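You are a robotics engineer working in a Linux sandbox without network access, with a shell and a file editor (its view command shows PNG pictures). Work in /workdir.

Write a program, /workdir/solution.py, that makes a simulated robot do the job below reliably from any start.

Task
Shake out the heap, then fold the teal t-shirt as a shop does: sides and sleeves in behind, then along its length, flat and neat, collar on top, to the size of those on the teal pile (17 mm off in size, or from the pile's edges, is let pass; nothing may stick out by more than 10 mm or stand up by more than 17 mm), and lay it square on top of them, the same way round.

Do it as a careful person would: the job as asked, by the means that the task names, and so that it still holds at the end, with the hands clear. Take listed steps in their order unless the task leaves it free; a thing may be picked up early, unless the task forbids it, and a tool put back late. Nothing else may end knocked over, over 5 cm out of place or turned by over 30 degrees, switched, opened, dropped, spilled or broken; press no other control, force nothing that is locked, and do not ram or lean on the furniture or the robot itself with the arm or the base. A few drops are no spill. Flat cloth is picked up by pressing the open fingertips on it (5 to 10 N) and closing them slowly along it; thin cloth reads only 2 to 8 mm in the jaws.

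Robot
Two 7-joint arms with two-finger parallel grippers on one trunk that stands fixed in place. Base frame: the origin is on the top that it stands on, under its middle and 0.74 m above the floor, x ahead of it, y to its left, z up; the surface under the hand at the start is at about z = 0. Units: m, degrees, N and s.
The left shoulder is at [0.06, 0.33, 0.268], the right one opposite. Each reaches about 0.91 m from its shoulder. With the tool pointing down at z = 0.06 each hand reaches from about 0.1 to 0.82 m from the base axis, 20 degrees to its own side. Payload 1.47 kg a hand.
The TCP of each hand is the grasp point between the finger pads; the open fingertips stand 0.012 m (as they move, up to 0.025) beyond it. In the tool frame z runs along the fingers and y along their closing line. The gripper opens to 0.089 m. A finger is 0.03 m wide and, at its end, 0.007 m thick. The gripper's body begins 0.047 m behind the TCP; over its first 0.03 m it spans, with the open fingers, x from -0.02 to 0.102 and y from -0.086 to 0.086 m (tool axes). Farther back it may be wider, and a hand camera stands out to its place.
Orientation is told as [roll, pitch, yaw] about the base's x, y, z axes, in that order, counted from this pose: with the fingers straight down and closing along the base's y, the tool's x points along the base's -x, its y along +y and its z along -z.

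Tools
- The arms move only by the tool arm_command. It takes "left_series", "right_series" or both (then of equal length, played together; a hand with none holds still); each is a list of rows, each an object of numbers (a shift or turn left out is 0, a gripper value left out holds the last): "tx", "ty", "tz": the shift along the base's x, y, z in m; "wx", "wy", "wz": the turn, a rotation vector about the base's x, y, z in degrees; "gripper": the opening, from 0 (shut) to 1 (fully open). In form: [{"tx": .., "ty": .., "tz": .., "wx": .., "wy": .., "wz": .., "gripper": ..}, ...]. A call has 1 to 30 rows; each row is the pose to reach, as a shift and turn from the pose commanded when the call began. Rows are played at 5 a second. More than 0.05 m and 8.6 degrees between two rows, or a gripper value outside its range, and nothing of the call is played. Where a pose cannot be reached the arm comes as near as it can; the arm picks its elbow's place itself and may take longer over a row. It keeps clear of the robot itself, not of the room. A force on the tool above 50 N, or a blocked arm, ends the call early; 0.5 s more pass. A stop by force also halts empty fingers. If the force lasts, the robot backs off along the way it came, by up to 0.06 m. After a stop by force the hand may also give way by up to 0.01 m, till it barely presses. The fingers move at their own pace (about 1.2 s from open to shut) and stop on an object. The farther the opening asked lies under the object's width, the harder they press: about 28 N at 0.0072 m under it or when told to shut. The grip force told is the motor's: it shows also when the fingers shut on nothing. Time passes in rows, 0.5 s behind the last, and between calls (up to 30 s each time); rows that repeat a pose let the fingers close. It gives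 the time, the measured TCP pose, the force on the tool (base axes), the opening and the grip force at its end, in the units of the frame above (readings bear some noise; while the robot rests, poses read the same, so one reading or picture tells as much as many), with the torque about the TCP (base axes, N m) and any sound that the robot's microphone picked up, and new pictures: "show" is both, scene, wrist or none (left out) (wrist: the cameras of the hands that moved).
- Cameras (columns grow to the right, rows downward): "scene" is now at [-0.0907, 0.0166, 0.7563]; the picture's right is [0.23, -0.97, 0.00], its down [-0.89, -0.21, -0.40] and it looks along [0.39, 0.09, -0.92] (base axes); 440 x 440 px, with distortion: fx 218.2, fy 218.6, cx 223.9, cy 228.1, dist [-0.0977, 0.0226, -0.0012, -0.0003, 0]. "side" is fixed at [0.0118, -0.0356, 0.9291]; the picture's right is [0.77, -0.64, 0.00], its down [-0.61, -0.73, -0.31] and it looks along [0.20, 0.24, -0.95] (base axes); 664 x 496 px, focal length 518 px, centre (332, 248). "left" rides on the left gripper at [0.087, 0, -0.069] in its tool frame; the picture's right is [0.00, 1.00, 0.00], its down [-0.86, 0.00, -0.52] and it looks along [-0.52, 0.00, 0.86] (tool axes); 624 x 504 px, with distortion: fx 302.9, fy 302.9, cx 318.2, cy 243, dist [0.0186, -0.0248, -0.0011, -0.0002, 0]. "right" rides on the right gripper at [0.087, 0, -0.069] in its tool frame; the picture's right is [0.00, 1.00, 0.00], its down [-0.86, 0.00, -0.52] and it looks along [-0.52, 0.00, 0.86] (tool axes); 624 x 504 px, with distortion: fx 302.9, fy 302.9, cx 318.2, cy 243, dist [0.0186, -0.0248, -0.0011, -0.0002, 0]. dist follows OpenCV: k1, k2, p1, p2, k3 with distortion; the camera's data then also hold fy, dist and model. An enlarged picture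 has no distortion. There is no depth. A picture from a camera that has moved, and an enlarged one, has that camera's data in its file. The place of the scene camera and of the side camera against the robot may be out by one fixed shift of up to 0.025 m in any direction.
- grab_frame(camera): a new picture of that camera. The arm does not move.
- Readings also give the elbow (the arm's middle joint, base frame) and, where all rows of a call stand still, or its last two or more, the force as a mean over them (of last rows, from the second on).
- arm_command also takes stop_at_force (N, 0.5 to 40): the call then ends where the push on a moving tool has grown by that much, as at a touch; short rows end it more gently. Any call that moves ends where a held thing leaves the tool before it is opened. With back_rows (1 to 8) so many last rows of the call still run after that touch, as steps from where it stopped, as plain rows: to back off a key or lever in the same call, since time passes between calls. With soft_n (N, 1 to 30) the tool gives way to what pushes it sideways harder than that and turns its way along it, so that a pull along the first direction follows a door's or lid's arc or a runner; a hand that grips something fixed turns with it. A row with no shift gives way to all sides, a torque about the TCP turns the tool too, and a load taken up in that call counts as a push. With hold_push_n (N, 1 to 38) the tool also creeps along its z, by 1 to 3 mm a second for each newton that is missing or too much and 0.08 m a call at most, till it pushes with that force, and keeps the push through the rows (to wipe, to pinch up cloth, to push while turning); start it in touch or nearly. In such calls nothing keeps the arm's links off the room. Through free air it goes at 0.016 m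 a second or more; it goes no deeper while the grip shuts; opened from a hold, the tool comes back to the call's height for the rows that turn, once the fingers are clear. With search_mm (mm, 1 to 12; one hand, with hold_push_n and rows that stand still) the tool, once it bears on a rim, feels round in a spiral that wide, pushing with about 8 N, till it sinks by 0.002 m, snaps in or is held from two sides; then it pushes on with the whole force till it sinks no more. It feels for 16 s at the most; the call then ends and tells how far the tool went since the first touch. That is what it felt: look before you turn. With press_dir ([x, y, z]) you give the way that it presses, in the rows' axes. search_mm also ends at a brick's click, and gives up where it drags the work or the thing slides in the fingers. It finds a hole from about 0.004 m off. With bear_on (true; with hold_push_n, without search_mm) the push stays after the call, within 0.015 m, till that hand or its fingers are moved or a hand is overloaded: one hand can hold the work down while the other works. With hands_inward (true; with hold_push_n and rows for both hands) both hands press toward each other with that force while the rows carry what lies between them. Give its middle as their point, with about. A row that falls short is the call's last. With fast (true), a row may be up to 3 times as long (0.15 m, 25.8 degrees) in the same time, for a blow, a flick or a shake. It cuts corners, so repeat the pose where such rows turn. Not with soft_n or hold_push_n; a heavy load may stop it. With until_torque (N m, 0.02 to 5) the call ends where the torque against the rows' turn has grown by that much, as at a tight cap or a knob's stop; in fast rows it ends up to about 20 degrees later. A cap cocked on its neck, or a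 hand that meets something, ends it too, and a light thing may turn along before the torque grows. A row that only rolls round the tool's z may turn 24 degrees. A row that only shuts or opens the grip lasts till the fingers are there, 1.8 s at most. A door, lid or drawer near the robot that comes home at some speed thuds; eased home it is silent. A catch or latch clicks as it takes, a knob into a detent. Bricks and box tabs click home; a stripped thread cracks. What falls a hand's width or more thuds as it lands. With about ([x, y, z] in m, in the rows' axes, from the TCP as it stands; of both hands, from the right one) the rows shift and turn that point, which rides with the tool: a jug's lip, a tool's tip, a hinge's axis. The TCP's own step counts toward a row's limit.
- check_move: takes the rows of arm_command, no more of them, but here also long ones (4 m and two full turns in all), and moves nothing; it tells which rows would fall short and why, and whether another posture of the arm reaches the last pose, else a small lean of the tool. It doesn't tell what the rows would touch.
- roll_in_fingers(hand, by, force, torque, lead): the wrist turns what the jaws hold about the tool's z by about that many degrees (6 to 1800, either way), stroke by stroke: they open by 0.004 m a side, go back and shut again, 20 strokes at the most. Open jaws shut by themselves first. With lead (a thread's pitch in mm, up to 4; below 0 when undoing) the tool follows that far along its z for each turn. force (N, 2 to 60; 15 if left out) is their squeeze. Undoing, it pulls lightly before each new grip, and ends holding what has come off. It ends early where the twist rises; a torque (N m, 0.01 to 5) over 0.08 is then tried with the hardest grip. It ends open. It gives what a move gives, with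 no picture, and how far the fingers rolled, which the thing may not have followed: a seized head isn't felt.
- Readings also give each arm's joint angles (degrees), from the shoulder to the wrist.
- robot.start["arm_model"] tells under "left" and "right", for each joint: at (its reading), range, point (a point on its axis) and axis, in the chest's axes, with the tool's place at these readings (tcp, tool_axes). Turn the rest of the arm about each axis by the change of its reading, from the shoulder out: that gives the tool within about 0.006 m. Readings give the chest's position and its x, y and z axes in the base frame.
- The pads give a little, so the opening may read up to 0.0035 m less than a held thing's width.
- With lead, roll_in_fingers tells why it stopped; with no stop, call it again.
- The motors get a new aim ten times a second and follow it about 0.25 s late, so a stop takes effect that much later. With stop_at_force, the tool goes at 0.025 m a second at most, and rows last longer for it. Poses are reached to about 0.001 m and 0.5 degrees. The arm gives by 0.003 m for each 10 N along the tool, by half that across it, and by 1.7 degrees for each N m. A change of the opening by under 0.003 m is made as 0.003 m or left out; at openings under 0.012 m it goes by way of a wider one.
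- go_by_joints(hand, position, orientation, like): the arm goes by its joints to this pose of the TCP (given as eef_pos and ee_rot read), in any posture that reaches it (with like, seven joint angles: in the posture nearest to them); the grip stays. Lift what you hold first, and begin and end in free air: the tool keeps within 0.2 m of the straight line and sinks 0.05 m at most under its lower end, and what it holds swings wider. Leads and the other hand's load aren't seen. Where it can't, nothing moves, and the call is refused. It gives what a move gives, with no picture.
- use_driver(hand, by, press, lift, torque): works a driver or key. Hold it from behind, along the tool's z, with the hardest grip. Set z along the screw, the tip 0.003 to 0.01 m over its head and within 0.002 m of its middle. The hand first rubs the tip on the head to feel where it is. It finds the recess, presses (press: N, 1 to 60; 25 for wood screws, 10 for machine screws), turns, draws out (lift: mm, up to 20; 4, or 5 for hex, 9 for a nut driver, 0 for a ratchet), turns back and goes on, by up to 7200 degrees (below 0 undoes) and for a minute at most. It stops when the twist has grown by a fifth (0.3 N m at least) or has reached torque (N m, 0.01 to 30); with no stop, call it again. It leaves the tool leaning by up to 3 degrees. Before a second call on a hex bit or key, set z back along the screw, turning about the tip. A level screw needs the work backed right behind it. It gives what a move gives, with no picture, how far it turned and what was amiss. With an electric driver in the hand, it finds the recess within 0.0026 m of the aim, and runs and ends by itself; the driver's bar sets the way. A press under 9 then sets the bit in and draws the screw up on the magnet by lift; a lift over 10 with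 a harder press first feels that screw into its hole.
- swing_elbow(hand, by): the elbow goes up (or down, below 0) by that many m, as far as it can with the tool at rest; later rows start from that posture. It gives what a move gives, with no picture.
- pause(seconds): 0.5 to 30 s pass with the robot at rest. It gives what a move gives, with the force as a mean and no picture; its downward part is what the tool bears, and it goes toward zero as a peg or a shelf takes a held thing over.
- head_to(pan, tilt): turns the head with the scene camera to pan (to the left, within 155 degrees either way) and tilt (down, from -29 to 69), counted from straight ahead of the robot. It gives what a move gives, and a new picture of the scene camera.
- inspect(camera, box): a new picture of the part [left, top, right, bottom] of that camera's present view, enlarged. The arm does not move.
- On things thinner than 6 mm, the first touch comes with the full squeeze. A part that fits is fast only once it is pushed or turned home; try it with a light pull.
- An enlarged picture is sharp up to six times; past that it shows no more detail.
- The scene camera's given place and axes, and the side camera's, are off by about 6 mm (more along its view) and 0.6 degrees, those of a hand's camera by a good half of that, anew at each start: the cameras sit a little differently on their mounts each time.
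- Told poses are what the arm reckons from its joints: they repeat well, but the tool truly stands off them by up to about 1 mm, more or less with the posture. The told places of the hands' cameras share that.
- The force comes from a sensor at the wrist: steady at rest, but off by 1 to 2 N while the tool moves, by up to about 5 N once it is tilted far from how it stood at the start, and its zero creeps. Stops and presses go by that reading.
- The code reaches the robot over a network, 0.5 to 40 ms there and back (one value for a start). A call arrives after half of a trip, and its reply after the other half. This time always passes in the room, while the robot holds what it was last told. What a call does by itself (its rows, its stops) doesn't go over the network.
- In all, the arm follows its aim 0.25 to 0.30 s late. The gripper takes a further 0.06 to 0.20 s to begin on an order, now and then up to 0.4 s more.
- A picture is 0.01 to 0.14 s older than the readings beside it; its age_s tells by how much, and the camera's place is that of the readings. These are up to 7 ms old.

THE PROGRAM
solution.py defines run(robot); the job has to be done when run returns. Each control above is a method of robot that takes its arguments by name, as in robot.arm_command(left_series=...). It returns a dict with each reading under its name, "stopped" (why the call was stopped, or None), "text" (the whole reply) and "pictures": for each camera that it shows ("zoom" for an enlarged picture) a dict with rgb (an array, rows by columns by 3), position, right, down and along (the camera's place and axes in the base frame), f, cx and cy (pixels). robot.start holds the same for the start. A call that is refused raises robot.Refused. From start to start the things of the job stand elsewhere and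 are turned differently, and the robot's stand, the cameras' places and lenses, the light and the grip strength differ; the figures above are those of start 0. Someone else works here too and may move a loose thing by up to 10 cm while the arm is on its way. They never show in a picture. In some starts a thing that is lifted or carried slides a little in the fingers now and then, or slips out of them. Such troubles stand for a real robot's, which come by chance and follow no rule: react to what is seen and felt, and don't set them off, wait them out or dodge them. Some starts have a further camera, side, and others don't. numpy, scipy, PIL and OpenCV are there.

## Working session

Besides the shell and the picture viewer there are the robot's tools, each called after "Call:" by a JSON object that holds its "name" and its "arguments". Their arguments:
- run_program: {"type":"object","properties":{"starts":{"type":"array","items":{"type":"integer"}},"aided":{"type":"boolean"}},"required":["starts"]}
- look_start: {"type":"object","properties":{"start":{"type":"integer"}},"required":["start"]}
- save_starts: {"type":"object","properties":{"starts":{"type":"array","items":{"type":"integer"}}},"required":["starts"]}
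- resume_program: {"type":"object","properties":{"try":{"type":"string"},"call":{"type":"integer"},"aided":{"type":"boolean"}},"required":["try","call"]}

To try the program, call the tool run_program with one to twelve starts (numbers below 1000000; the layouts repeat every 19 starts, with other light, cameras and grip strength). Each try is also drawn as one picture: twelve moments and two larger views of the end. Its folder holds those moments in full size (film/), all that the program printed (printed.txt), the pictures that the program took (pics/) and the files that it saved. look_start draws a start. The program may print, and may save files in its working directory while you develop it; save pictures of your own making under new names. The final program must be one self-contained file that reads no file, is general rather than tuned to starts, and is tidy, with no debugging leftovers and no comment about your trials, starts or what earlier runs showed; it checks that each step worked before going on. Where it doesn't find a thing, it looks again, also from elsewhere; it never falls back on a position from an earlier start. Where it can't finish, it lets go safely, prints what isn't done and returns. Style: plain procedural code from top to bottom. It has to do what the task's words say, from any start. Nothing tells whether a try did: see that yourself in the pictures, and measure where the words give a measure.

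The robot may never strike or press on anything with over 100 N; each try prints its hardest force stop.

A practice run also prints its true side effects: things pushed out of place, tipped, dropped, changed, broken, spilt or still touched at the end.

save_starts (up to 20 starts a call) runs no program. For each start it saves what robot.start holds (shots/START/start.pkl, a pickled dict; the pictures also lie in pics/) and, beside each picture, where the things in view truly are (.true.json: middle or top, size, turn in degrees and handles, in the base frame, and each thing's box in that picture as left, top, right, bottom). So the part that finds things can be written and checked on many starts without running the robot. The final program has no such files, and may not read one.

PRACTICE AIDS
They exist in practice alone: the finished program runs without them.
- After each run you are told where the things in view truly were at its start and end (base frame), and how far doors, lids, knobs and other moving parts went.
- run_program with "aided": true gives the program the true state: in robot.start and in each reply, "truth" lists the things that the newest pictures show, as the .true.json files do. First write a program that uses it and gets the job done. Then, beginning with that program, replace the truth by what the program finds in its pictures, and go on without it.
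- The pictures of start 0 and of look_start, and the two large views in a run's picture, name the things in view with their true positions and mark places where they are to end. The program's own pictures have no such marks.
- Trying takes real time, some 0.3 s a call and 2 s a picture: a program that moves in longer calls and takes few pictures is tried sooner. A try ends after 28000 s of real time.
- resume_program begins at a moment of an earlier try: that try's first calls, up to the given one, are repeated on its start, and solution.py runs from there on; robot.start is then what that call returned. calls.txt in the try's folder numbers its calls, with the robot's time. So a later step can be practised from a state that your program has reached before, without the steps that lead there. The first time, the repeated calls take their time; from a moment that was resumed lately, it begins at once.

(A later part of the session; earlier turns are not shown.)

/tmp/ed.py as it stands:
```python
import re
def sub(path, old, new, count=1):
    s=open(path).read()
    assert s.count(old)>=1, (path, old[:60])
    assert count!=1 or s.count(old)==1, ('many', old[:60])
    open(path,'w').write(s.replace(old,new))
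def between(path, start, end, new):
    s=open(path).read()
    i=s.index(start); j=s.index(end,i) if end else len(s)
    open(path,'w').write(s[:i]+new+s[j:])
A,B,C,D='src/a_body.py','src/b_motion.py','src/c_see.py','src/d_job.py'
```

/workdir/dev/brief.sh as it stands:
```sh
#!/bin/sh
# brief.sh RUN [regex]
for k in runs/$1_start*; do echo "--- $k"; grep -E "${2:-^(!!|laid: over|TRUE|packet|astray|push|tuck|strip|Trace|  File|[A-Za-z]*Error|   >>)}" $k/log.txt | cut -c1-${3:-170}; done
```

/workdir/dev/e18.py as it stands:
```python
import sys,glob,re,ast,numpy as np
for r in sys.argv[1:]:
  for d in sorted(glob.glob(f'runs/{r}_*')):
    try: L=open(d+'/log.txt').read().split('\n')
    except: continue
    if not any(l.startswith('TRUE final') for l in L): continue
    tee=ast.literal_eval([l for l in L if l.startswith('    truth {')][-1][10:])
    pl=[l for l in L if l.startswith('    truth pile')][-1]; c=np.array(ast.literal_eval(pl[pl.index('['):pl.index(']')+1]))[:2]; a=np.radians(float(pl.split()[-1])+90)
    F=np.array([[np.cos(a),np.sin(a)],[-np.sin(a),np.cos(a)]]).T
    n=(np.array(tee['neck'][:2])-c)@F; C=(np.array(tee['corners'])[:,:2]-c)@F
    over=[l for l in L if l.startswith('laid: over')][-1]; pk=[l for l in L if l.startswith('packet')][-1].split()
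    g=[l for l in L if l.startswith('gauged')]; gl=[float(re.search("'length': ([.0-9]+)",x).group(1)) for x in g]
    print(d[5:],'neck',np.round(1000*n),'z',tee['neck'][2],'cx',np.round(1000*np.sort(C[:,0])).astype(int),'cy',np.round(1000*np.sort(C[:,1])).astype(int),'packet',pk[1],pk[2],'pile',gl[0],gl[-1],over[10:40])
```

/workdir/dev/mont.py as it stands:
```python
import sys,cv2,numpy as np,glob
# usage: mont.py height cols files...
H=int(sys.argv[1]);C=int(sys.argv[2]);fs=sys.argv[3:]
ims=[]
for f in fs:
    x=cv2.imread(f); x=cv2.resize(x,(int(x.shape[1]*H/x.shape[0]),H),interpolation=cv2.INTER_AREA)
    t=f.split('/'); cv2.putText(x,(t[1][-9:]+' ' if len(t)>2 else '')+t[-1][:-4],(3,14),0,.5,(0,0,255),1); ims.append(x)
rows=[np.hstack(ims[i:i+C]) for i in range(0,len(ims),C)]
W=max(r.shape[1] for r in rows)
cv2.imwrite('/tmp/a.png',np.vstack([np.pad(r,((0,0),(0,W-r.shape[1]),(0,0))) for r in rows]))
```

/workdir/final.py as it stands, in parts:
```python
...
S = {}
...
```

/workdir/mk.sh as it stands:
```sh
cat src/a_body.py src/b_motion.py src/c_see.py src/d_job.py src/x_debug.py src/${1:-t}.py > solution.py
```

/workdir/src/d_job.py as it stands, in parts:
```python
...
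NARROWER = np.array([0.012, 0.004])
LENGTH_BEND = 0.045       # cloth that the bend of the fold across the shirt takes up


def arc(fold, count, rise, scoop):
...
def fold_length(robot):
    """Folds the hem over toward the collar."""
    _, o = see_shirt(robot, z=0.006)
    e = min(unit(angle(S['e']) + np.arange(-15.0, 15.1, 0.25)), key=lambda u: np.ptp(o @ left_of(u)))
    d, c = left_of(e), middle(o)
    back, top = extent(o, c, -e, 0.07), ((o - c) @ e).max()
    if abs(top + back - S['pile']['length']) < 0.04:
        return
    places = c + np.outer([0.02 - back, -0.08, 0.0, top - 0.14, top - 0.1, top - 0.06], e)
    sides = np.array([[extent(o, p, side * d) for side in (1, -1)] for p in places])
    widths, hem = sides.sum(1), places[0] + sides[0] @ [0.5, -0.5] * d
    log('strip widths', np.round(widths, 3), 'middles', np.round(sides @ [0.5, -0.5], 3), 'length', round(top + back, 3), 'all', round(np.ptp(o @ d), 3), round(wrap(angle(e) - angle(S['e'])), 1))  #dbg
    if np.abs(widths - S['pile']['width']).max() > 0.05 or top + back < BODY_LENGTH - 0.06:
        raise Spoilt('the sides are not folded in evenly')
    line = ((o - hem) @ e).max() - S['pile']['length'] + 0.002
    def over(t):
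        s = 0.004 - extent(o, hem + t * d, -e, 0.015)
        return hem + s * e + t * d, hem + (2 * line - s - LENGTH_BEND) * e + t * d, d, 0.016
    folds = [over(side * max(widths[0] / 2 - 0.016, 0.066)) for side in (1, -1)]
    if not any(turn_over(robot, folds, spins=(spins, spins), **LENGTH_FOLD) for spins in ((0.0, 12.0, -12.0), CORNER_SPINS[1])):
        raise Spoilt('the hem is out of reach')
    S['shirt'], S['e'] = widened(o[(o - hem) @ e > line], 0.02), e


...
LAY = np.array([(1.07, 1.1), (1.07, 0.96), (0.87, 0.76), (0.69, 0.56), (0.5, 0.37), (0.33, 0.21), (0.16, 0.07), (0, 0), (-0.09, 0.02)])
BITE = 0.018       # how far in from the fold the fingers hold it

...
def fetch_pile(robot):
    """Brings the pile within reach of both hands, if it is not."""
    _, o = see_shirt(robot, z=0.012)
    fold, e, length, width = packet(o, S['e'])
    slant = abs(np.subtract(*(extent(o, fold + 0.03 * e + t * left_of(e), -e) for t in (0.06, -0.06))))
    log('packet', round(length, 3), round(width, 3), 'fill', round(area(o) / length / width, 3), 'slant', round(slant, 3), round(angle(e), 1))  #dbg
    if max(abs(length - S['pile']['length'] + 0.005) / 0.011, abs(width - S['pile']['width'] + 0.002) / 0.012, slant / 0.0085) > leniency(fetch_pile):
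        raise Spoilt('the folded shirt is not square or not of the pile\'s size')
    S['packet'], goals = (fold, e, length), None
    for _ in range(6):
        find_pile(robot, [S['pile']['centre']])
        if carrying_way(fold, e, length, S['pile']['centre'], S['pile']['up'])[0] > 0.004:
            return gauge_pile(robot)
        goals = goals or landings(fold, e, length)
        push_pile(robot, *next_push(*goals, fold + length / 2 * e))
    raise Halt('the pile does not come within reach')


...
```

```bash
cd /workdir && python3 - <<'EOF'
exec(open('/tmp/ed.py').read())
sub(D, "line = ((o - hem) @ e).max() - S['pile']['length'] + 0.002", "line = ((o - hem) @ e).max() - S['pile']['length'] + SHORTER")
sub(D, "LENGTH_BEND = 0.045       # cloth that the bend of the fold across the shirt takes up\n", "LENGTH_BEND = 0.045       # cloth that the bend of the fold across the shirt takes up\nSHORTER = 0.008       # the folded shirt grows longer as it is carried and patted flat\n")
sub(D, "BITE = 0.018 ", "BITE = 0.0165 ")
sub(D, "abs(length - S['pile']['length'] + 0.005) / 0.011", "abs(length - S['pile']['length'] + 0.012) / 0.011")
EOF
sh mk.sh; python3 dev/fake.py 1 1 | cut -c1-150 | grep '!!\|Error\|calls\|Trace\|^packet' | tail
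```

```text
packet 0.241 0.193 fill 0.94 slant 0.0 -20.1
 calls 107 cpu 11.400610428
```

Call:
{"name": "run_program", "arguments": {"starts": [180,182,186,187,193,183,184,188,191,192,194,198], "aided": true}}

```text
start 180: the program ran to its end; ended at 333 s after 153 calls; force stops 0; side effects: none; picture: runs/049_start180/film.png
truly, at the start (base frame, m): teal t-shirt middle [0.169, 0.057, 0.032], its own corners (two of the hem, then the upper outer ends) [[0.165, 0.136, 0.001], [0.174, 0.064, 0.001], [0.071, 0.008, 0.001], [0.246, 0.112, 0.001]], the middle of its top edge [0.147, -0.027, 0.005], 20% lying open; folded teal t-shirt middle [0.147, 0.538, 0.031], turned -71.0 degrees; folded teal t-shirt middle [0.156, 0.549, 0.01], turned -74.0 degrees; duster middle [0.281, 0.764, 0.018], its own corners [[0.375, 0.816, 0.005], [0.372, 0.729, 0.01], [0.19, 0.757, 0.001], [0.243, 0.85, 0.001]], 25% lying open
truly, at the end (base frame, m): teal t-shirt middle [0.142, 0.548, 0.053], its own corners (two of the hem, then the upper outer ends) [[0.168, 0.634, 0.057], [0.223, 0.526, 0.049], [0.177, 0.505, 0.053], [0.155, 0.581, 0.052]], the middle of its top edge [0.267, 0.583, 0.04], 30% lying open; folded teal t-shirt middle [0.155, 0.549, 0.031], turned -72.0 degrees; folded teal t-shirt middle [0.163, 0.556, 0.01], turned -74.0 degrees; duster middle [0.281, 0.764, 0.018], its own corners [[0.375, 0.816, 0.005], [0.372, 0.729, 0.01], [0.19, 0.757, 0.001], [0.243, 0.85, 0.001]], 25% lying open

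start 182: the program ran to its end; ended at 306 s after 135 calls; force stops 0; side effects: none; picture: runs/049_start182/film.png
truly, at the start (base frame, m): teal t-shirt middle [0.169, 0.057, 0.032], its own corners (two of the hem, then the upper outer ends) [[0.165, 0.136, 0.001], [0.174, 0.064, 0.001], [0.071, 0.008, 0.001], [0.246, 0.112, 0.001]], the middle of its top edge [0.147, -0.027, 0.005], 20% lying open
truly, at the end (base frame, m): teal t-shirt middle [0.093, 0.542, 0.054], its own corners (two of the hem, then the upper outer ends) [[0.195, 0.543, 0.047], [0.126, 0.454, 0.043], [0.081, 0.483, 0.053], [0.117, 0.556, 0.049]], the middle of its top edge [0.182, 0.458, 0.043], 29% lying open; folded teal t-shirt middle [0.103, 0.537, 0.031], turned -128.0 degrees; duster middle [0.281, 0.764, 0.018], its own corners [[0.374, 0.816, 0.005], [0.371, 0.729, 0.01], [0.189, 0.758, 0.001], [0.242, 0.85, 0.001]], 25% lying open; folded teal t-shirt middle [0.105, 0.539, 0.01], turned -129.0 degrees

start 186: the program ran to its end; ended at 373 s after 168 calls; force stops 0; side effects: none; picture: runs/049_start186/film.png
truly, at the start (base frame, m): teal t-shirt middle [0.169, 0.057, 0.032], its own corners (two of the hem, then the upper outer ends) [[0.165, 0.136, 0.001], [0.174, 0.064, 0.001], [0.071, 0.008, 0.001], [0.246, 0.112, 0.001]], the middle of its top edge [0.147, -0.027, 0.005], 20% lying open
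truly, at the end (base frame, m): teal t-shirt middle [0.125, 0.503, 0.053], its own corners (two of the hem, then the upper outer ends) [[0.21, 0.548, 0.051], [0.178, 0.466, 0.046], [0.13, 0.486, 0.048], [0.154, 0.522, 0.047]], the middle of its top edge [0.249, 0.477, 0.033], 30% lying open; folded teal t-shirt middle [0.132, 0.498, 0.031], turned -103.0 degrees; folded teal t-shirt middle [0.136, 0.499, 0.01], turned -107.0 degrees; duster middle [0.281, 0.764, 0.018], its own corners [[0.374, 0.816, 0.005], [0.371, 0.729, 0.01], [0.189, 0.758, 0.001], [0.242, 0.85, 0.001]], 25% lying open

start 187: the program ran to its end; ended at 352 s after 157 calls; force stops 0; side effects: none; picture: runs/049_start187/film.png
truly, at the start (base frame, m): teal t-shirt middle [0.151, 0.063, 0.032], its own corners (two of the hem, then the upper outer ends) [[0.155, -0.016, 0.001], [0.146, 0.056, 0.001], [0.249, 0.112, 0.001], [0.074, 0.008, 0.001]], the middle of its top edge [0.173, 0.147, 0.005], 20% lying open; folded teal t-shirt middle [0.104, 0.534, 0.031], turned -59.0 degrees; folded teal t-shirt middle [0.11, 0.539, 0.01], turned -62.0 degrees
truly, at the end (base frame, m): teal t-shirt middle [0.084, 0.557, 0.054], its own corners (two of the hem, then the upper outer ends) [[0.104, 0.649, 0.046], [0.163, 0.553, 0.045], [0.11, 0.546, 0.061], [0.101, 0.645, 0.049]], the middle of its top edge [0.197, 0.627, 0.043], 31% lying open; folded teal t-shirt middle [0.104, 0.563, 0.031], turned -54.0 degrees; duster middle [0.281, 0.764, 0.018], its own corners [[0.374, 0.816, 0.005], [0.371, 0.729, 0.01], [0.189, 0.758, 0.001], [0.242, 0.85, 0.001]], 25% lying open; folded teal t-shirt middle [0.105, 0.565, 0.01], turned -57.0 degrees

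start 193: the program ran to its end; ended at 419 s after 180 calls; force stops 0; side effects: none; picture: runs/049_start193/film.png
truly, at the start (base frame, m): teal t-shirt middle [0.151, 0.063, 0.032], its own corners (two of the hem, then the upper outer ends) [[0.155, -0.016, 0.001], [0.146, 0.056, 0.001], [0.249, 0.112, 0.001], [0.074, 0.008, 0.001]], the middle of its top edge [0.173, 0.147, 0.005], 20% lying open; duster middle [0.281, 0.764, 0.018], its own corners [[0.375, 0.816, 0.005], [0.372, 0.729, 0.01], [0.19, 0.757, 0.001], [0.243, 0.85, 0.001]], 25% lying open; folded teal t-shirt middle [0.089, 0.508, 0.031], turned -95.0 degrees; folded teal t-shirt middle [0.099, 0.507, 0.01], turned -97.0 degrees
truly, at the end (base frame, m): teal t-shirt middle [0.089, 0.503, 0.053], its own corners (two of the hem, then the upper outer ends) [[0.18, 0.574, 0.051], [0.152, 0.429, 0.046], [0.103, 0.475, 0.052], [0.126, 0.574, 0.054]], the middle of its top edge [0.213, 0.481, 0.043], 30% lying open; folded teal t-shirt middle [0.099, 0.501, 0.031], turned -97.0 degrees; duster middle [0.281, 0.764, 0.018], its own corners [[0.375, 0.816, 0.005], [0.372, 0.729, 0.01], [0.19, 0.757, 0.001], [0.243, 0.85, 0.001]], 25% lying open; folded teal t-shirt middle [0.102, 0.497, 0.01], turned -99.0 degrees

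start 183: the program ran to its end; ended at 469 s after 217 calls; force stops 0; side effects: none; picture: runs/049_start183/film.png
truly, at the start (base frame, m): teal t-shirt middle [0.169, 0.057, 0.032], its own corners (two of the hem, then the upper outer ends) [[0.165, 0.136, 0.001], [0.174, 0.064, 0.001], [0.071, 0.008, 0.001], [0.246, 0.112, 0.001]], the middle of its top edge [0.147, -0.027, 0.005], 20% lying open; folded teal t-shirt middle [0.135, 0.53, 0.031], turned -90.0 degrees; folded teal t-shirt middle [0.145, 0.533, 0.01], turned -92.0 degrees
truly, at the end (base frame, m): teal t-shirt middle [0.136, 0.549, 0.054], its own corners (two of the hem, then the upper outer ends) [[0.193, 0.623, 0.044], [0.205, 0.507, 0.045], [0.209, 0.499, 0.052], [0.139, 0.592, 0.054]], the middle of its top edge [0.265, 0.558, 0.039], 30% lying open; folded teal t-shirt middle [0.146, 0.549, 0.031], turned -82.0 degrees; folded teal t-shirt middle [0.154, 0.556, 0.01], turned -85.0 degrees; duster middle [0.281, 0.764, 0.018], its own corners [[0.374, 0.816, 0.005], [0.371, 0.729, 0.01], [0.189, 0.758, 0.001], [0.242, 0.85, 0.001]], 25% lying open
spread: the cloth left a hand
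check_open: the shirt does not lie open

start 184: the program ran to its end; ended at 346 s after 163 calls; force stops 0; side effects: none; picture: runs/049_start184/film.png
truly, at the start (base frame, m): teal t-shirt middle [0.151, 0.063, 0.032], its own corners (two of the hem, then the upper outer ends) [[0.155, -0.016, 0.001], [0.146, 0.056, 0.001], [0.249, 0.112, 0.001], [0.074, 0.008, 0.001]], the middle of its top edge [0.173, 0.147, 0.005], 20% lying open; folded teal t-shirt middle [0.101, 0.552, 0.031], turned -75.0 degrees; folded teal t-shirt middle [0.111, 0.564, 0.01], turned -78.0 degrees; duster middle [0.281, 0.764, 0.018], its own corners [[0.375, 0.816, 0.005], [0.372, 0.729, 0.01], [0.19, 0.757, 0.001], [0.243, 0.85, 0.001]], 25% lying open
truly, at the end (base frame, m): teal t-shirt middle [0.099, 0.567, 0.054], its own corners (two of the hem, then the upper outer ends) [[0.144, 0.661, 0.043], [0.189, 0.549, 0.044], [0.114, 0.555, 0.051], [0.125, 0.644, 0.053]], the middle of its top edge [0.224, 0.593, 0.042], 30% lying open; folded teal t-shirt middle [0.111, 0.568, 0.031], turned -71.0 degrees; duster middle [0.281, 0.764, 0.018], its own corners [[0.375, 0.816, 0.005], [0.372, 0.729, 0.01], [0.19, 0.757, 0.001], [0.243, 0.85, 0.001]], 25% lying open; folded teal t-shirt middle [0.117, 0.575, 0.01], turned -73.0 degrees

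start 188: the program ran to its end; ended at 339 s after 170 calls; force stops 0; side effects: none; picture: runs/049_start188/film.png
truly, at the start (base frame, m): teal t-shirt middle [0.151, 0.063, 0.032], its own corners (two of the hem, then the upper outer ends) [[0.155, -0.016, 0.001], [0.146, 0.056, 0.001], [0.249, 0.112, 0.001], [0.074, 0.008, 0.001]], the middle of its top edge [0.173, 0.147, 0.005], 20% lying open; folded teal t-shirt middle [0.198, 0.565, 0.031], turned -88.0 degrees; folded teal t-shirt middle [0.208, 0.57, 0.01], turned -91.0 degrees
truly, at the end (base frame, m): teal t-shirt middle [0.206, 0.57, 0.054], its own corners (two of the hem, then the upper outer ends) [[0.264, 0.623, 0.047], [0.276, 0.514, 0.043], [0.216, 0.537, 0.057], [0.21, 0.619, 0.054]], the middle of its top edge [0.315, 0.57, 0.006], 28% lying open; folded teal t-shirt middle [0.191, 0.565, 0.031], turned -86.0 degrees; folded teal t-shirt middle [0.2, 0.57, 0.01], turned -86.0 degrees; duster middle [0.281, 0.764, 0.018], its own corners [[0.375, 0.816, 0.005], [0.372, 0.729, 0.01], [0.19, 0.757, 0.001], [0.243, 0.85, 0.001]], 25% lying open
carry: the way is not free

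start 191: the program ran to its end; ended at 275 s after 132 calls; force stops 0; side effects: none; picture: runs/049_start191/film.png
truly, at the start (base frame, m): teal t-shirt middle [0.485, 0.274, 0.032], its own corners (two of the hem, then the upper outer ends) [[0.538, 0.333, 0.001], [0.493, 0.276, 0.001], [0.381, 0.309, 0.001], [0.578, 0.259, 0.001]], the middle of its top edge [0.41, 0.231, 0.005], 20% lying open; folded teal t-shirt middle [0.264, -0.012, 0.031], turned 64.0 degrees; folded teal t-shirt middle [0.25, -0.012, 0.01], turned 61.0 degrees
truly, at the end (base frame, m): teal t-shirt middle [0.283, -0.019, 0.056], its own corners (two of the hem, then the upper outer ends) [[0.154, -0.061, 0.049], [0.236, 0.032, 0.043], [0.279, 0.005, 0.066], [0.27, -0.05, 0.053]], the middle of its top edge [0.18, 0.044, 0.043], 29% lying open; folded teal t-shirt middle [0.264, -0.012, 0.031], turned 64.0 degrees; folded teal t-shirt middle [0.25, -0.012, 0.01], turned 61.0 degrees

start 192: the program ran to its end; ended at 271 s after 130 calls; force stops 0; side effects: none; picture: runs/049_start192/film.png
truly, at the start (base frame, m): teal t-shirt middle [0.476, 0.292, 0.032], its own corners (two of the hem, then the upper outer ends) [[0.424, 0.232, 0.001], [0.468, 0.29, 0.001], [0.581, 0.257, 0.001], [0.383, 0.307, 0.001]], the middle of its top edge [0.551, 0.335, 0.005], 20% lying open; folded teal t-shirt middle [0.222, -0.096, 0.031], turned 59.0 degrees; folded teal t-shirt middle [0.206, -0.097, 0.01], turned 57.0 degrees
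truly, at the end (base frame, m): teal t-shirt middle [0.23, -0.103, 0.055], its own corners (two of the hem, then the upper outer ends) [[0.121, -0.117, 0.045], [0.211, -0.018, 0.043], [0.229, -0.087, 0.057], [0.184, -0.125, 0.052]], the middle of its top edge [0.124, -0.034, 0.041], 29% lying open; folded teal t-shirt middle [0.222, -0.096, 0.031], turned 59.0 degrees; folded teal t-shirt middle [0.206, -0.097, 0.01], turned 57.0 degrees

start 194: the program ran to its end; ended at 243 s after 115 calls; force stops 0; side effects: none; picture: runs/049_start194/film.png
truly, at the start (base frame, m): teal t-shirt middle [0.476, 0.292, 0.032], its own corners (two of the hem, then the upper outer ends) [[0.424, 0.232, 0.001], [0.468, 0.29, 0.001], [0.581, 0.257, 0.001], [0.383, 0.307, 0.001]], the middle of its top edge [0.551, 0.335, 0.005], 20% lying open; folded teal t-shirt middle [0.273, -0.025, 0.031], turned 55.0 degrees; folded teal t-shirt middle [0.257, -0.026, 0.01], turned 52.0 degrees
truly, at the end (base frame, m): teal t-shirt middle [0.279, -0.032, 0.053], its own corners (two of the hem, then the upper outer ends) [[0.175, -0.048, 0.046], [0.235, 0.03, 0.048], [0.264, -0.024, 0.052], [0.239, -0.056, 0.049]], the middle of its top edge [0.186, 0.056, 0.04], 30% lying open; folded teal t-shirt middle [0.273, -0.025, 0.031], turned 55.0 degrees; folded teal t-shirt middle [0.257, -0.026, 0.01], turned 52.0 degrees

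start 198: the program ran to its end; ended at 600 s after 281 calls; force stops 0; side effects: none; picture: runs/049_start198/film.png
truly, at the start (base frame, m): teal t-shirt middle [0.485, 0.274, 0.032], its own corners (two of the hem, then the upper outer ends) [[0.538, 0.333, 0.001], [0.493, 0.276, 0.001], [0.381, 0.309, 0.001], [0.578, 0.259, 0.001]], the middle of its top edge [0.41, 0.231, 0.005], 20% lying open; folded teal t-shirt middle [0.258, -0.039, 0.031], turned 30.0 degrees; folded teal t-shirt middle [0.251, -0.032, 0.01], turned 27.0 degrees
truly, at the end (base frame, m): teal t-shirt middle [0.26, -0.055, 0.054], its own corners (two of the hem, then the upper outer ends) [[0.174, 0.0, 0.051], [0.261, 0.041, 0.045], [0.285, -0.018, 0.053], [0.205, -0.062, 0.05]], the middle of its top edge [0.205, 0.048, 0.043], 28% lying open; folded teal t-shirt middle [0.258, -0.039, 0.031], turned 30.0 degrees; folded teal t-shirt middle [0.251, -0.032, 0.01], turned 27.0 degrees
fetch_pile: the folded shirt is not square or not of the pile's size
lay_by_hem: the hem does not lie open
check_open: the shirt does not lie open
check_open: the shirt does not lie open
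lay_by_hem: the hem does not lie open
```

```bash
cd /workdir; python3 dev/e18.py 049; sh dev/brief.sh 049 '!!|TRUE final|^laid:|^short|^packet|Error|^tuck|>>' 150 | grep -v 'changed by as much'; python3 dev/mont.py 240 3 $(for d in runs/049_*; do ls $d/m*_rpiled.png | sort -V | tail -1; done)
```

```text
049_start180 neck [117.  -2.] z 0.04 cx [-115 -109  102  117] cy [-82 -81  88  95] packet 0.217 0.184 pile 0.233 0.228  [0.005 0.006 0.003 0.001] top
049_start182 neck [111. -14.] z 0.043 cx [-106 -104   92  110] cy [-94 -83  82  93] packet 0.21 0.182 pile 0.228 0.227  [0.002 0.005 0.008 0.002] top
049_start183 neck [119.  -8.] z 0.039 cx [-108 -105  112  118] cy [-90 -77  83  90] packet 0.224 0.186 pile 0.231 0.229  [0.003 0.002 0.    0.007] top
049_start184 neck [115. -13.] z 0.042 cx [-110 -106  108  109] cy [-92 -85  78  85] packet 0.22 0.188 pile 0.234 0.23  [0.    0.004 0.006 0.003] top
049_start186 neck [119.   6.] z 0.033 cx [-107 -107  109  116] cy [-84 -84  87  95] packet 0.223 0.18 pile 0.232 0.227  [0.001 0.004 0.001 0.009] top
049_start187 neck [113.  -3.] z 0.043 cx [-120 -115  105  110] cy [-81 -76  87  96] packet 0.224 0.183 pile 0.236 0.229  [0.009 0.004 0.002 0.005] top
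049_start188 neck [124.  -4.] z 0.006 cx [-82 -75 133 137] cy [-79 -76  76  90] packet 0.211 0.175 pile 0.228 0.227  [-0.012 -0.007  0.008  0.009]
049_start191 neck [100. -14.] z 0.043 cx [-110 -106   90  118] cy [-94 -66  85  85] packet 0.213 0.191 pile 0.229 0.229  [ 0.003  0.005  0.005 -0.007]
049_start192 neck [116.  -3.] z 0.041 cx [-107 -106  107  107] cy [-90 -88  86  87] packet 0.217 0.181 pile 0.23 0.229  [0.    0.002 0.    0.004] top
049_start193 neck [116.  -6.] z 0.043 cx [-110 -104  106  113] cy [-84 -84  82  87] packet 0.215 0.182 pile 0.227 0.228  [0.002 0.006 0.003 0.006] top
049_start194 neck [118. -16.] z 0.04 cx [-113 -108  109  110] cy [-95 -85  83  88] packet 0.222 0.186 pile 0.23 0.229  [0.003 0.008 0.006 0.004] top
049_start198 neck [102.   2.] z 0.043 cx [-110 -105   87  108] cy [-86 -68  88  99] packet 0.211 0.178 pile 0.228 0.229  [ 0.004  0.005 -0.    -0.001]
--- runs/049_start180
packet 0.217 0.184 fill 0.892 slant 0.0 -178.8
laid: over [0.002 0.008 0.003 0.001] top 0.044 244.0
laid: over [0.004 0.005 0.003 0.002] top 0.042 267.6
laid: over [0.005 0.006 0.002 0.001] top 0.043 288.2
laid: over [0.005 0.006 0.003 0.001] top 0.038 302.9
short [-0.003 -0.004 -0.     0.001]
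TRUE final mid [-13.   3.] [[-115, 88], [-109, -82], [117, -81], [102, 95]] top 0.072 pile seen off [-0.  4.] 0.7
--- runs/049_start182
packet 0.21 0.182 fill 0.937 slant 0.0 179.9
laid: over [ 0.001  0.006  0.009 -0.001] top 0.041 240.2
laid: over [0.002 0.005 0.008 0.002] top 0.039 266.6
short [ 0.002 -0.001 -0.004  0.002]
TRUE final mid [-11.  -2.] [[-104, -83], [110, -94], [92, 93], [-106, 82]] top 0.078 pile seen off [-0. -0.] 4.9
--- runs/049_start183
   >> 65.1 stopped in row 1 (right hand): the held thing left the tool; the commanded pose is now the measured one [([-0.0288, 0.3349, 0.5519], [0.369
!! Slip the cloth left a hand 
!! Spoilt the shirt does not lie open 
packet 0.224 0.186 fill 0.888 slant 0.003 -176.1
laid: over [ 0.002  0.014 -0.002  0.005] top 0.047 404.4
tuck left 0.014 [0.554, 0.372]
laid: over [ 0.003  0.    -0.002  0.005] top 0.045 414.9
laid: over [0.003 0.002 0.    0.007] top 0.04 439.9
short [ 0.     0.001  0.003 -0.004]
TRUE final mid [-10.   1.] [[-108, 90], [-105, -90], [118, -77], [112, 83]] top 0.073 pile seen off [1. 5.] 0.0
--- runs/049_start184
packet 0.22 0.188 fill 0.914 slant 0.0 179.5
laid: over [0.001 0.011 0.004 0.001] top 0.043 277.0
tuck left 0.011 [0.559, 0.365]
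laid: over [-0.     0.     0.005  0.002] top 0.047 288.6
laid: over [0.    0.004 0.006 0.003] top 0.036 316.6
short [ 0.003 -0.001 -0.002 -0.   ]
TRUE final mid [-12.   3.] [[-110, 85], [-106, -85], [108, -92], [109, 78]] top 0.076 pile seen off [0. 1.] 0.1
--- runs/049_start186
packet 0.223 0.18 fill 0.903 slant 0.001 -176.6
laid: over [-0.     0.009  0.     0.009] top 0.04 292.3
tuck left 0.009 [0.585, 0.272]
laid: over [0.    0.003 0.001 0.009] top 0.041 300.9
laid: over [0.    0.005 0.001 0.009] top 0.051 320.9
laid: over [0.001 0.004 0.001 0.009] top 0.034 346.5
short [ 0.003 -0.     0.004 -0.005]
TRUE final mid [-8.  3.] [[-107, -84], [116, -84], [109, 95], [-107, 87]] top 0.072 pile seen off [1. 8.] 2.0
--- runs/049_start187
packet 0.224 0.183 fill 0.918 slant 0.003 179.8
laid: over [0.007 0.01  0.002 0.004] top 0.042 288.9
tuck left 0.01 [0.539, 0.322]
laid: over [0.008 0.002 0.003 0.004] top 0.044 298.8
laid: over [0.009 0.004 0.002 0.005] top 0.038 321.4
short [-0.005  0.     0.002 -0.001]
TRUE final mid [-20.   7.] [[-115, 96], [-120, -76], [105, -81], [110, 87]] top 0.075 pile seen off [0. 8.] -0.4
--- runs/049_start188
packet 0.211 0.175 fill 0.913 slant 0.0 -178.6
!! Halt the way is not free 
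laid: over [-0.012 -0.002  0.007  0.008] top 0.062 282.0
laid: over [-0.012 -0.007  0.008  0.009] top 0.038 309.4
short [ 0.015  0.01  -0.005 -0.005]
TRUE final mid [15.  4.] [[-82, 90], [-75, -79], [133, -76], [137, 76]] top 0.075 pile seen off [15.  4.] -1.1
--- runs/049_start191
packet 0.213 0.191 fill 0.887 slant 0.004 -15.4
laid: over [ 0.013  0.008  0.003 -0.011] top 0.046 208.9
tuck right 0.013 [0.391, -0.034]
tuck left 0.008 [0.197, -0.092]
laid: over [ 0.003  0.003  0.003 -0.011] top 0.05 228.5
laid: over [ 0.01   0.005  0.004 -0.007] top 0.045 258.4
tuck right 0.01 [0.38, -0.048]
laid: over [ 0.003  0.005  0.005 -0.007] top 0.042 267.1
short [ 0.    -0.001 -0.001  0.01 ]
TRUE final mid [-20.  -2.] [[-106, 85], [-110, -94], [118, -66], [90, 85]] top 0.077 pile seen off [4. 1.] 0.8
--- runs/049_start192
packet 0.217 0.181 fill 0.912 slant 0.002 -5.5
laid: over [-0.     0.003 -0.003  0.003] top 0.051 231.8
laid: over [0.    0.002 0.    0.004] top 0.042 262.5
short [0.004 0.002 0.004 0.   ]
TRUE final mid [-10.   2.] [[-107, 87], [-106, -88], [107, -90], [107, 86]] top 0.076 pile seen off [ 2. -0.] 1.1
--- runs/049_start193
packet 0.215 0.182 fill 0.918 slant 0.0 -177.9
laid: over [-0.003  0.008  0.024  0.005] top 0.04 294.3
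tuck left 0.024 [0.407, 0.15]
tuck left 0.009 [0.445, 0.099]
tuck left 0.008 [0.399, 0.209]
laid: over [-0.     0.009  0.001  0.006] top 0.053 317.9
laid: over [0.002 0.01  0.01  0.005] top 0.034 346.2
tuck left 0.01 [0.422, 0.151]
tuck left 0.01 [0.617, 0.214]
laid: over [0.002 0.001 0.002 0.004] top 0.044 364.1
laid: over [0.002 0.006 0.003 0.006] top 0.041 391.9
short [ 0.002 -0.003 -0.    -0.003]
TRUE final mid [-10.   1.] [[-104, -84], [113, -84], [106, 82], [-110, 87]] top 0.071 pile seen off [0. 1.] 0.2
--- runs/049_start194
packet 0.222 0.186 fill 0.895 slant 0.002 -17.1
laid: over [0.001 0.007 0.007 0.003] top 0.045 206.5
laid: over [0.003 0.008 0.006 0.004] top 0.037 234.6
short [ 0.002 -0.004 -0.001  0.   ]
TRUE final mid [-9.  2.] [[-108, 88], [-113, -85], [109, -95], [110, 83]] top 0.076 pile seen off [3. 4.] 0.8
--- runs/049_start198
packet 0.214 0.195 fill 0.902 slant 0.001 -16.1
!! Spoilt the folded shirt is not square or not of the pile's size 
!! Spoilt the hem does not lie open 
!! Spoilt the shirt does not lie open 
!! Spoilt the shirt does not lie open 
!! Spoilt the hem does not lie open 
packet 0.211 0.178 fill 0.901 slant 0.001 -17.6
laid: over [ 0.003  0.006  0.001 -0.006] top 0.049 563.5
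laid: over [ 0.004  0.005 -0.    -0.001] top 0.037 590.9
short [ 0.    -0.001  0.004  0.005]
TRUE final mid [-15.   6.] [[-105, -86], [108, -68], [87, 99], [-110, 88]] top 0.073 pile seen off [-2.  3.] 0.4
```

View /tmp/a.png

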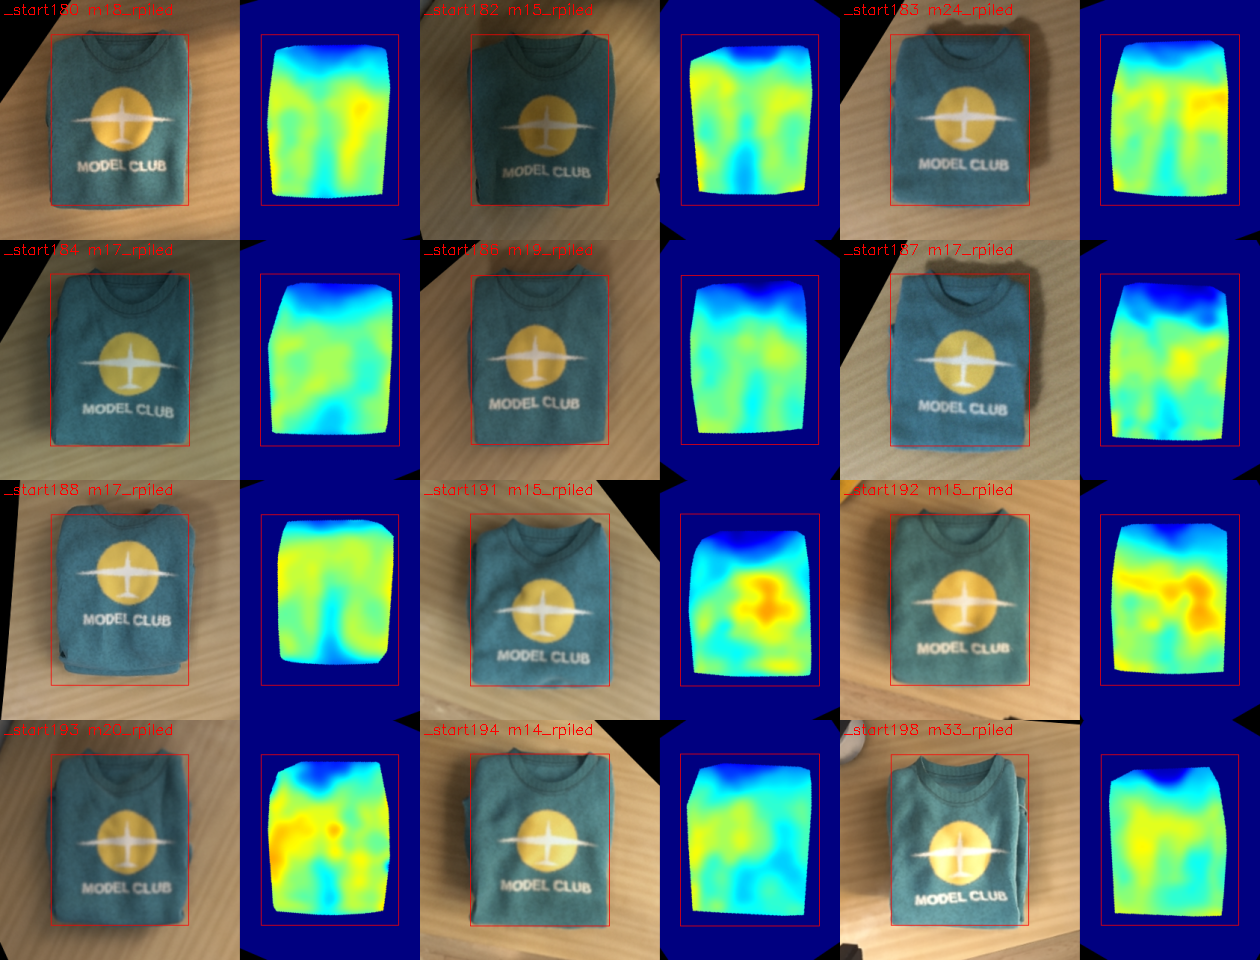

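```bash
cd /workdir && awk '/== fetch_pile/,0' runs/049_start188/log.txt | grep -v 'truth\|press' | cut -c1-230 | head -60; grep '^work place\|edge' runs/049_start188/log.txt
```

```text
== fetch_pile 184.2
      elbow right 184.2 [0.001 0.009 0.017] [0.032 0.021 0.012] [ 63. -18.  -1.]
      elbow right 185.1 [0.001 0.009 0.017] [0.032 0.021 0.012] [ 63. -18.  -1.]
      elbow right 186.8 [0.017 0.026 0.034] [0.013 0.007 0.004] [ 59. -22.  -9.]
      elbow right 187.8 [0.002 0.01  0.018] [0.022 0.018 0.016] [ 52. -22.  -1.]
      elbow right 189.6 [0.017 0.027 0.038] [0.017 0.007 0.001] [ 49. -22.  -8.]
      elbow right 190.7 [0.002 0.006 0.016] [0.031 0.024 0.019] [ 39. -22.   1.]
      elbow right 191.7 [0.016 0.026 0.035] [0.02  0.016 0.015] [ 36. -25.  -7.]
      elbow right 192.6 [0.004 0.013 0.022] [0.03  0.028 0.027] [ 31. -25.  -2.]
      elbow left 193.6 [0.102 0.124 0.145] [0.202 0.204 0.212] [ 40. -32. -38.]
      elbow right 193.6 [0.022 0.032 0.043] [0.027 0.022 0.017] [ 28. -24. -10.]
      elbow left 195.2 [0.001 0.012 0.025] [0.202 0.204 0.212] [ -0. -25.   0.]
      elbow right 195.2 [0.021 0.032 0.043] [0.027 0.022 0.017] [ 28. -24. -10.]
      elbow left 196.2 [0.001 0.012 0.025] [0.202 0.204 0.212] [ -0. -25.   0.]
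      elbow right 196.2 [0.004 0.014 0.025] [0.043 0.039 0.036] [ 21. -24.  -2.]
packet 0.211 0.175 fill 0.913 slant 0.0 -178.6
      elbow left 201.5 [0.102 0.12  0.14 ] [0.211 0.2   0.191] [ -9. -34. -32.]
      elbow left 203.1 [0.004 0.015 0.027] [0.15  0.146 0.143] [-46. -28.  -2.]
      elbow left 205.9 [0.112 0.131] [0.126 0.123] [-44. -40. -27.]
      elbow left 207.4 [0.002 0.013] [0.1 0.1] [-82. -34.   0.]
pile {'centre': [0.197, 0.567], 'up': [0.999, 0.038], 'length': 0.228, 'width': 0.186} 2.2
push left room 0.023 risk 0.0128  [0.397 0.292] -14 fingers [-0.074  0.074] [-65.  15.] 208.2
      elbow left 242.2 [0.103 0.121] [0.11  0.081] [-67. -28.  47.]
      elbow left 243.9 [0.    0.001] [0.135 0.157] [-22. -20.  -0.]
      elbow left 246.5 [0.106 0.131] [0.157 0.143] [ -9. -42.  25.]
      elbow left 247.9 [0.006 0.03 ] [0.157 0.169] [ 22. -37.   2.]
pile {'centre': [0.382, 0.291], 'up': [0.941, -0.34], 'length': 0.227, 'width': 0.184} -19.9
relief pile median 0.034 p95 0.039 p99.5 0.041
gauged {'centre': [0.383, 0.291], 'up': [0.94, -0.341], 'length': 0.227, 'width': 0.184, 'top': 0.034} -19.9
== carry 251.4
carry 0.005 {'left': ([0.374, 0.081, 0.001, 91.448, 0.505, -19.994], [0.302, 0.393, 0.065, 70.069, 16.685, -27.324]), 'right': ([0.377, -0.051, 0.001, 91.448, -0.884, 34.989], [0.255, 0.264, 0.065, 70.069, 35.434, 24.382])}
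pinched t 259.4 | l [0.377, 0.074, 0.035] F10.0 gap 0.0066 q[34, 7, 3, 147, 53, 19, 78] | r [0.38, -0.052, 0.035] F7.9 gap 0.0056 q[69, 13, -36, 144, 87, 36, -135]
      elbow right 261.2 [0.042 0.044 0.044] [0.028 0.021 0.017] [ 64. -15. -32.]
      elbow right 262.1 [0.042 0.044 0.044] [0.028 0.021 0.017] [ 64. -15. -32.]
      elbow right 267.3 [0.093 0.114 0.136] [ 0.024 -0.009 -0.042] [103.  26. -39.]
      elbow right 268.6 [0.073 0.095 0.117] [ 0.048  0.014 -0.021] [ 96.  24. -34.]
      tight 268.6 [array([0.068, 0.067]), array([ 0.048, -0.021])]
!! Halt the way is not free 
      elbow right 274.2 [0.07  0.09  0.112] [ 0.01  -0.021 -0.044] [ 73. -16. -51.]
      elbow right 276.8 [0.001 0.005 0.011] [0.069 0.059 0.052] [ 21. -10.  -1.]
== neaten 278.4
relief piled median 0.040 p95 0.055 p99.5 0.063
laid: over [-0.012 -0.002  0.007  0.008] top 0.062 282.0
TRUE  mid [18. -4.] [[-69, -88], [131, -80], [133, 68], [-74, 83]] top 0.099 pile seen off [-2.  0.] 0.1
relief piled median 0.032 p95 0.036 p99.5 0.037
laid: over [-0.012 -0.007  0.008  0.009] top 0.038 309.4
TRUE  mid [15. -5.] [[-76, -88], [136, -79], [135, 67], [-81, 82]] top 0.075 pile seen off [-2.  0.] 0.1
short [ 0.015  0.01  -0.005 -0.005]
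== put_back 309.4
astray 0.335 [ 0.186 -0.277] -22
push left room 0.035 risk 0.0019  [0.197 0.567] 2 fingers [ 0.082 -0.061] [135.  16.] 309.4
      elbow left 325.2 [0.061 0.09  0.117] [0.163 0.151 0.147] [ -1. -27. -27.]
      elbow left 326.6 [0.002 0.019 0.039] [0.163 0.151 0.147] [-26. -24.  -1.]
      elbow left 328.0 [0.091 0.123 0.155] [0.139 0.121 0.111] [-36. -41. -23.]
      elbow left 329.3 [0.008 0.018 0.046] [0.09  0.079 0.079] [-66. -37.   2.]
clutter 24 [0.24 0.78] [0.29 0.81]
pile {'centre': [0.206, 0.57], 'up': [0.999, 0.051], 'length': 0.242, 'width': 0.189} 2.9
astray 0.01 [0.009 0.003] 1
TRUE final mid [15.  4.] [[-82, 90], [-75, -79], [133, -76], [137, 76]] top 0.075 pile seen off [15.  4.] -1.1
end t 337.1 | l [0.375, 0.514, 0.225] F0.1 gap 0.0889 q[-71, -30, 36, 141, 20, 60, -18] | r [0.425, -0.349, 0.225] F-0.4 gap 0.0886 q[9, -24, -11, 141, -5, 57, 4]
   edge 0 0.72 0.28 1.83
   edge 90 0.95 -0.01 0.13
   edge 180 0.08 -0.03 0.97
   edge -90 0.47 0.36 0.94
work place [0.37 0.  ] -180 -0.097
```

```bash
cd /workdir && grep -c 'tight' runs/04[789]_*/log.txt | grep -v ':0'; grep -h 'tight' runs/04[789]_*/log.txt | cut -c1-120 | awk '{print}' | head -60
```

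```text
runs/047_start142/log.txt:1
runs/047_start151/log.txt:1
runs/047_start154/log.txt:1
runs/047_start156/log.txt:3
runs/047_start159/log.txt:2
runs/047_start160/log.txt:1
runs/048_start175/log.txt:1
runs/048_start178/log.txt:5
runs/049_start188/log.txt:1
      tight 230.6 [array([0.049, 0.041]), array([ 0.031, -0.016])]
      tight 401.7 [array([ 0.004, -0.001]), array([ 0.004, -0.001])]
      tight 93.1 [array([ 0.015, -0.009]), array([0.201, 0.163])]
      tight 77.8 [array([0.03 , 0.002]), array([0.164, 0.076])]
      tight 327.6 [array([ 0.031, -0.   ]), array([0.188, 0.076])]
      tight 419.2 [array([0.026, 0.002]), array([0.171, 0.076])]
      tight 46.5 [array([ 0.069, -0.002]), array([ 0.068, -0.002])]
      tight 100.6 [array([0.048, 0.   ]), array([0.195, 0.185])]
      tight 88.8 [array([0.033, 0.002]), array([0.199, 0.038])]
      tight 74.7 [array([0.032, 0.001]), array([0.17 , 0.076])]
      tight 58.8 [array([0.031, 0.001]), array([0.196, 0.076])]
      tight 187.9 [array([ 0.022, -0.   ]), array([0.138, 0.137])]
      tight 277.9 [array([0.029, 0.001]), array([0.189, 0.076])]
      tight 317.2 [array([0.027, 0.002]), array([0.139, 0.118])]
      tight 471.5 [array([0.03 , 0.001]), array([0.194, 0.076])]
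      tight 268.6 [array([0.068, 0.067]), array([ 0.048, -0.021])]
```

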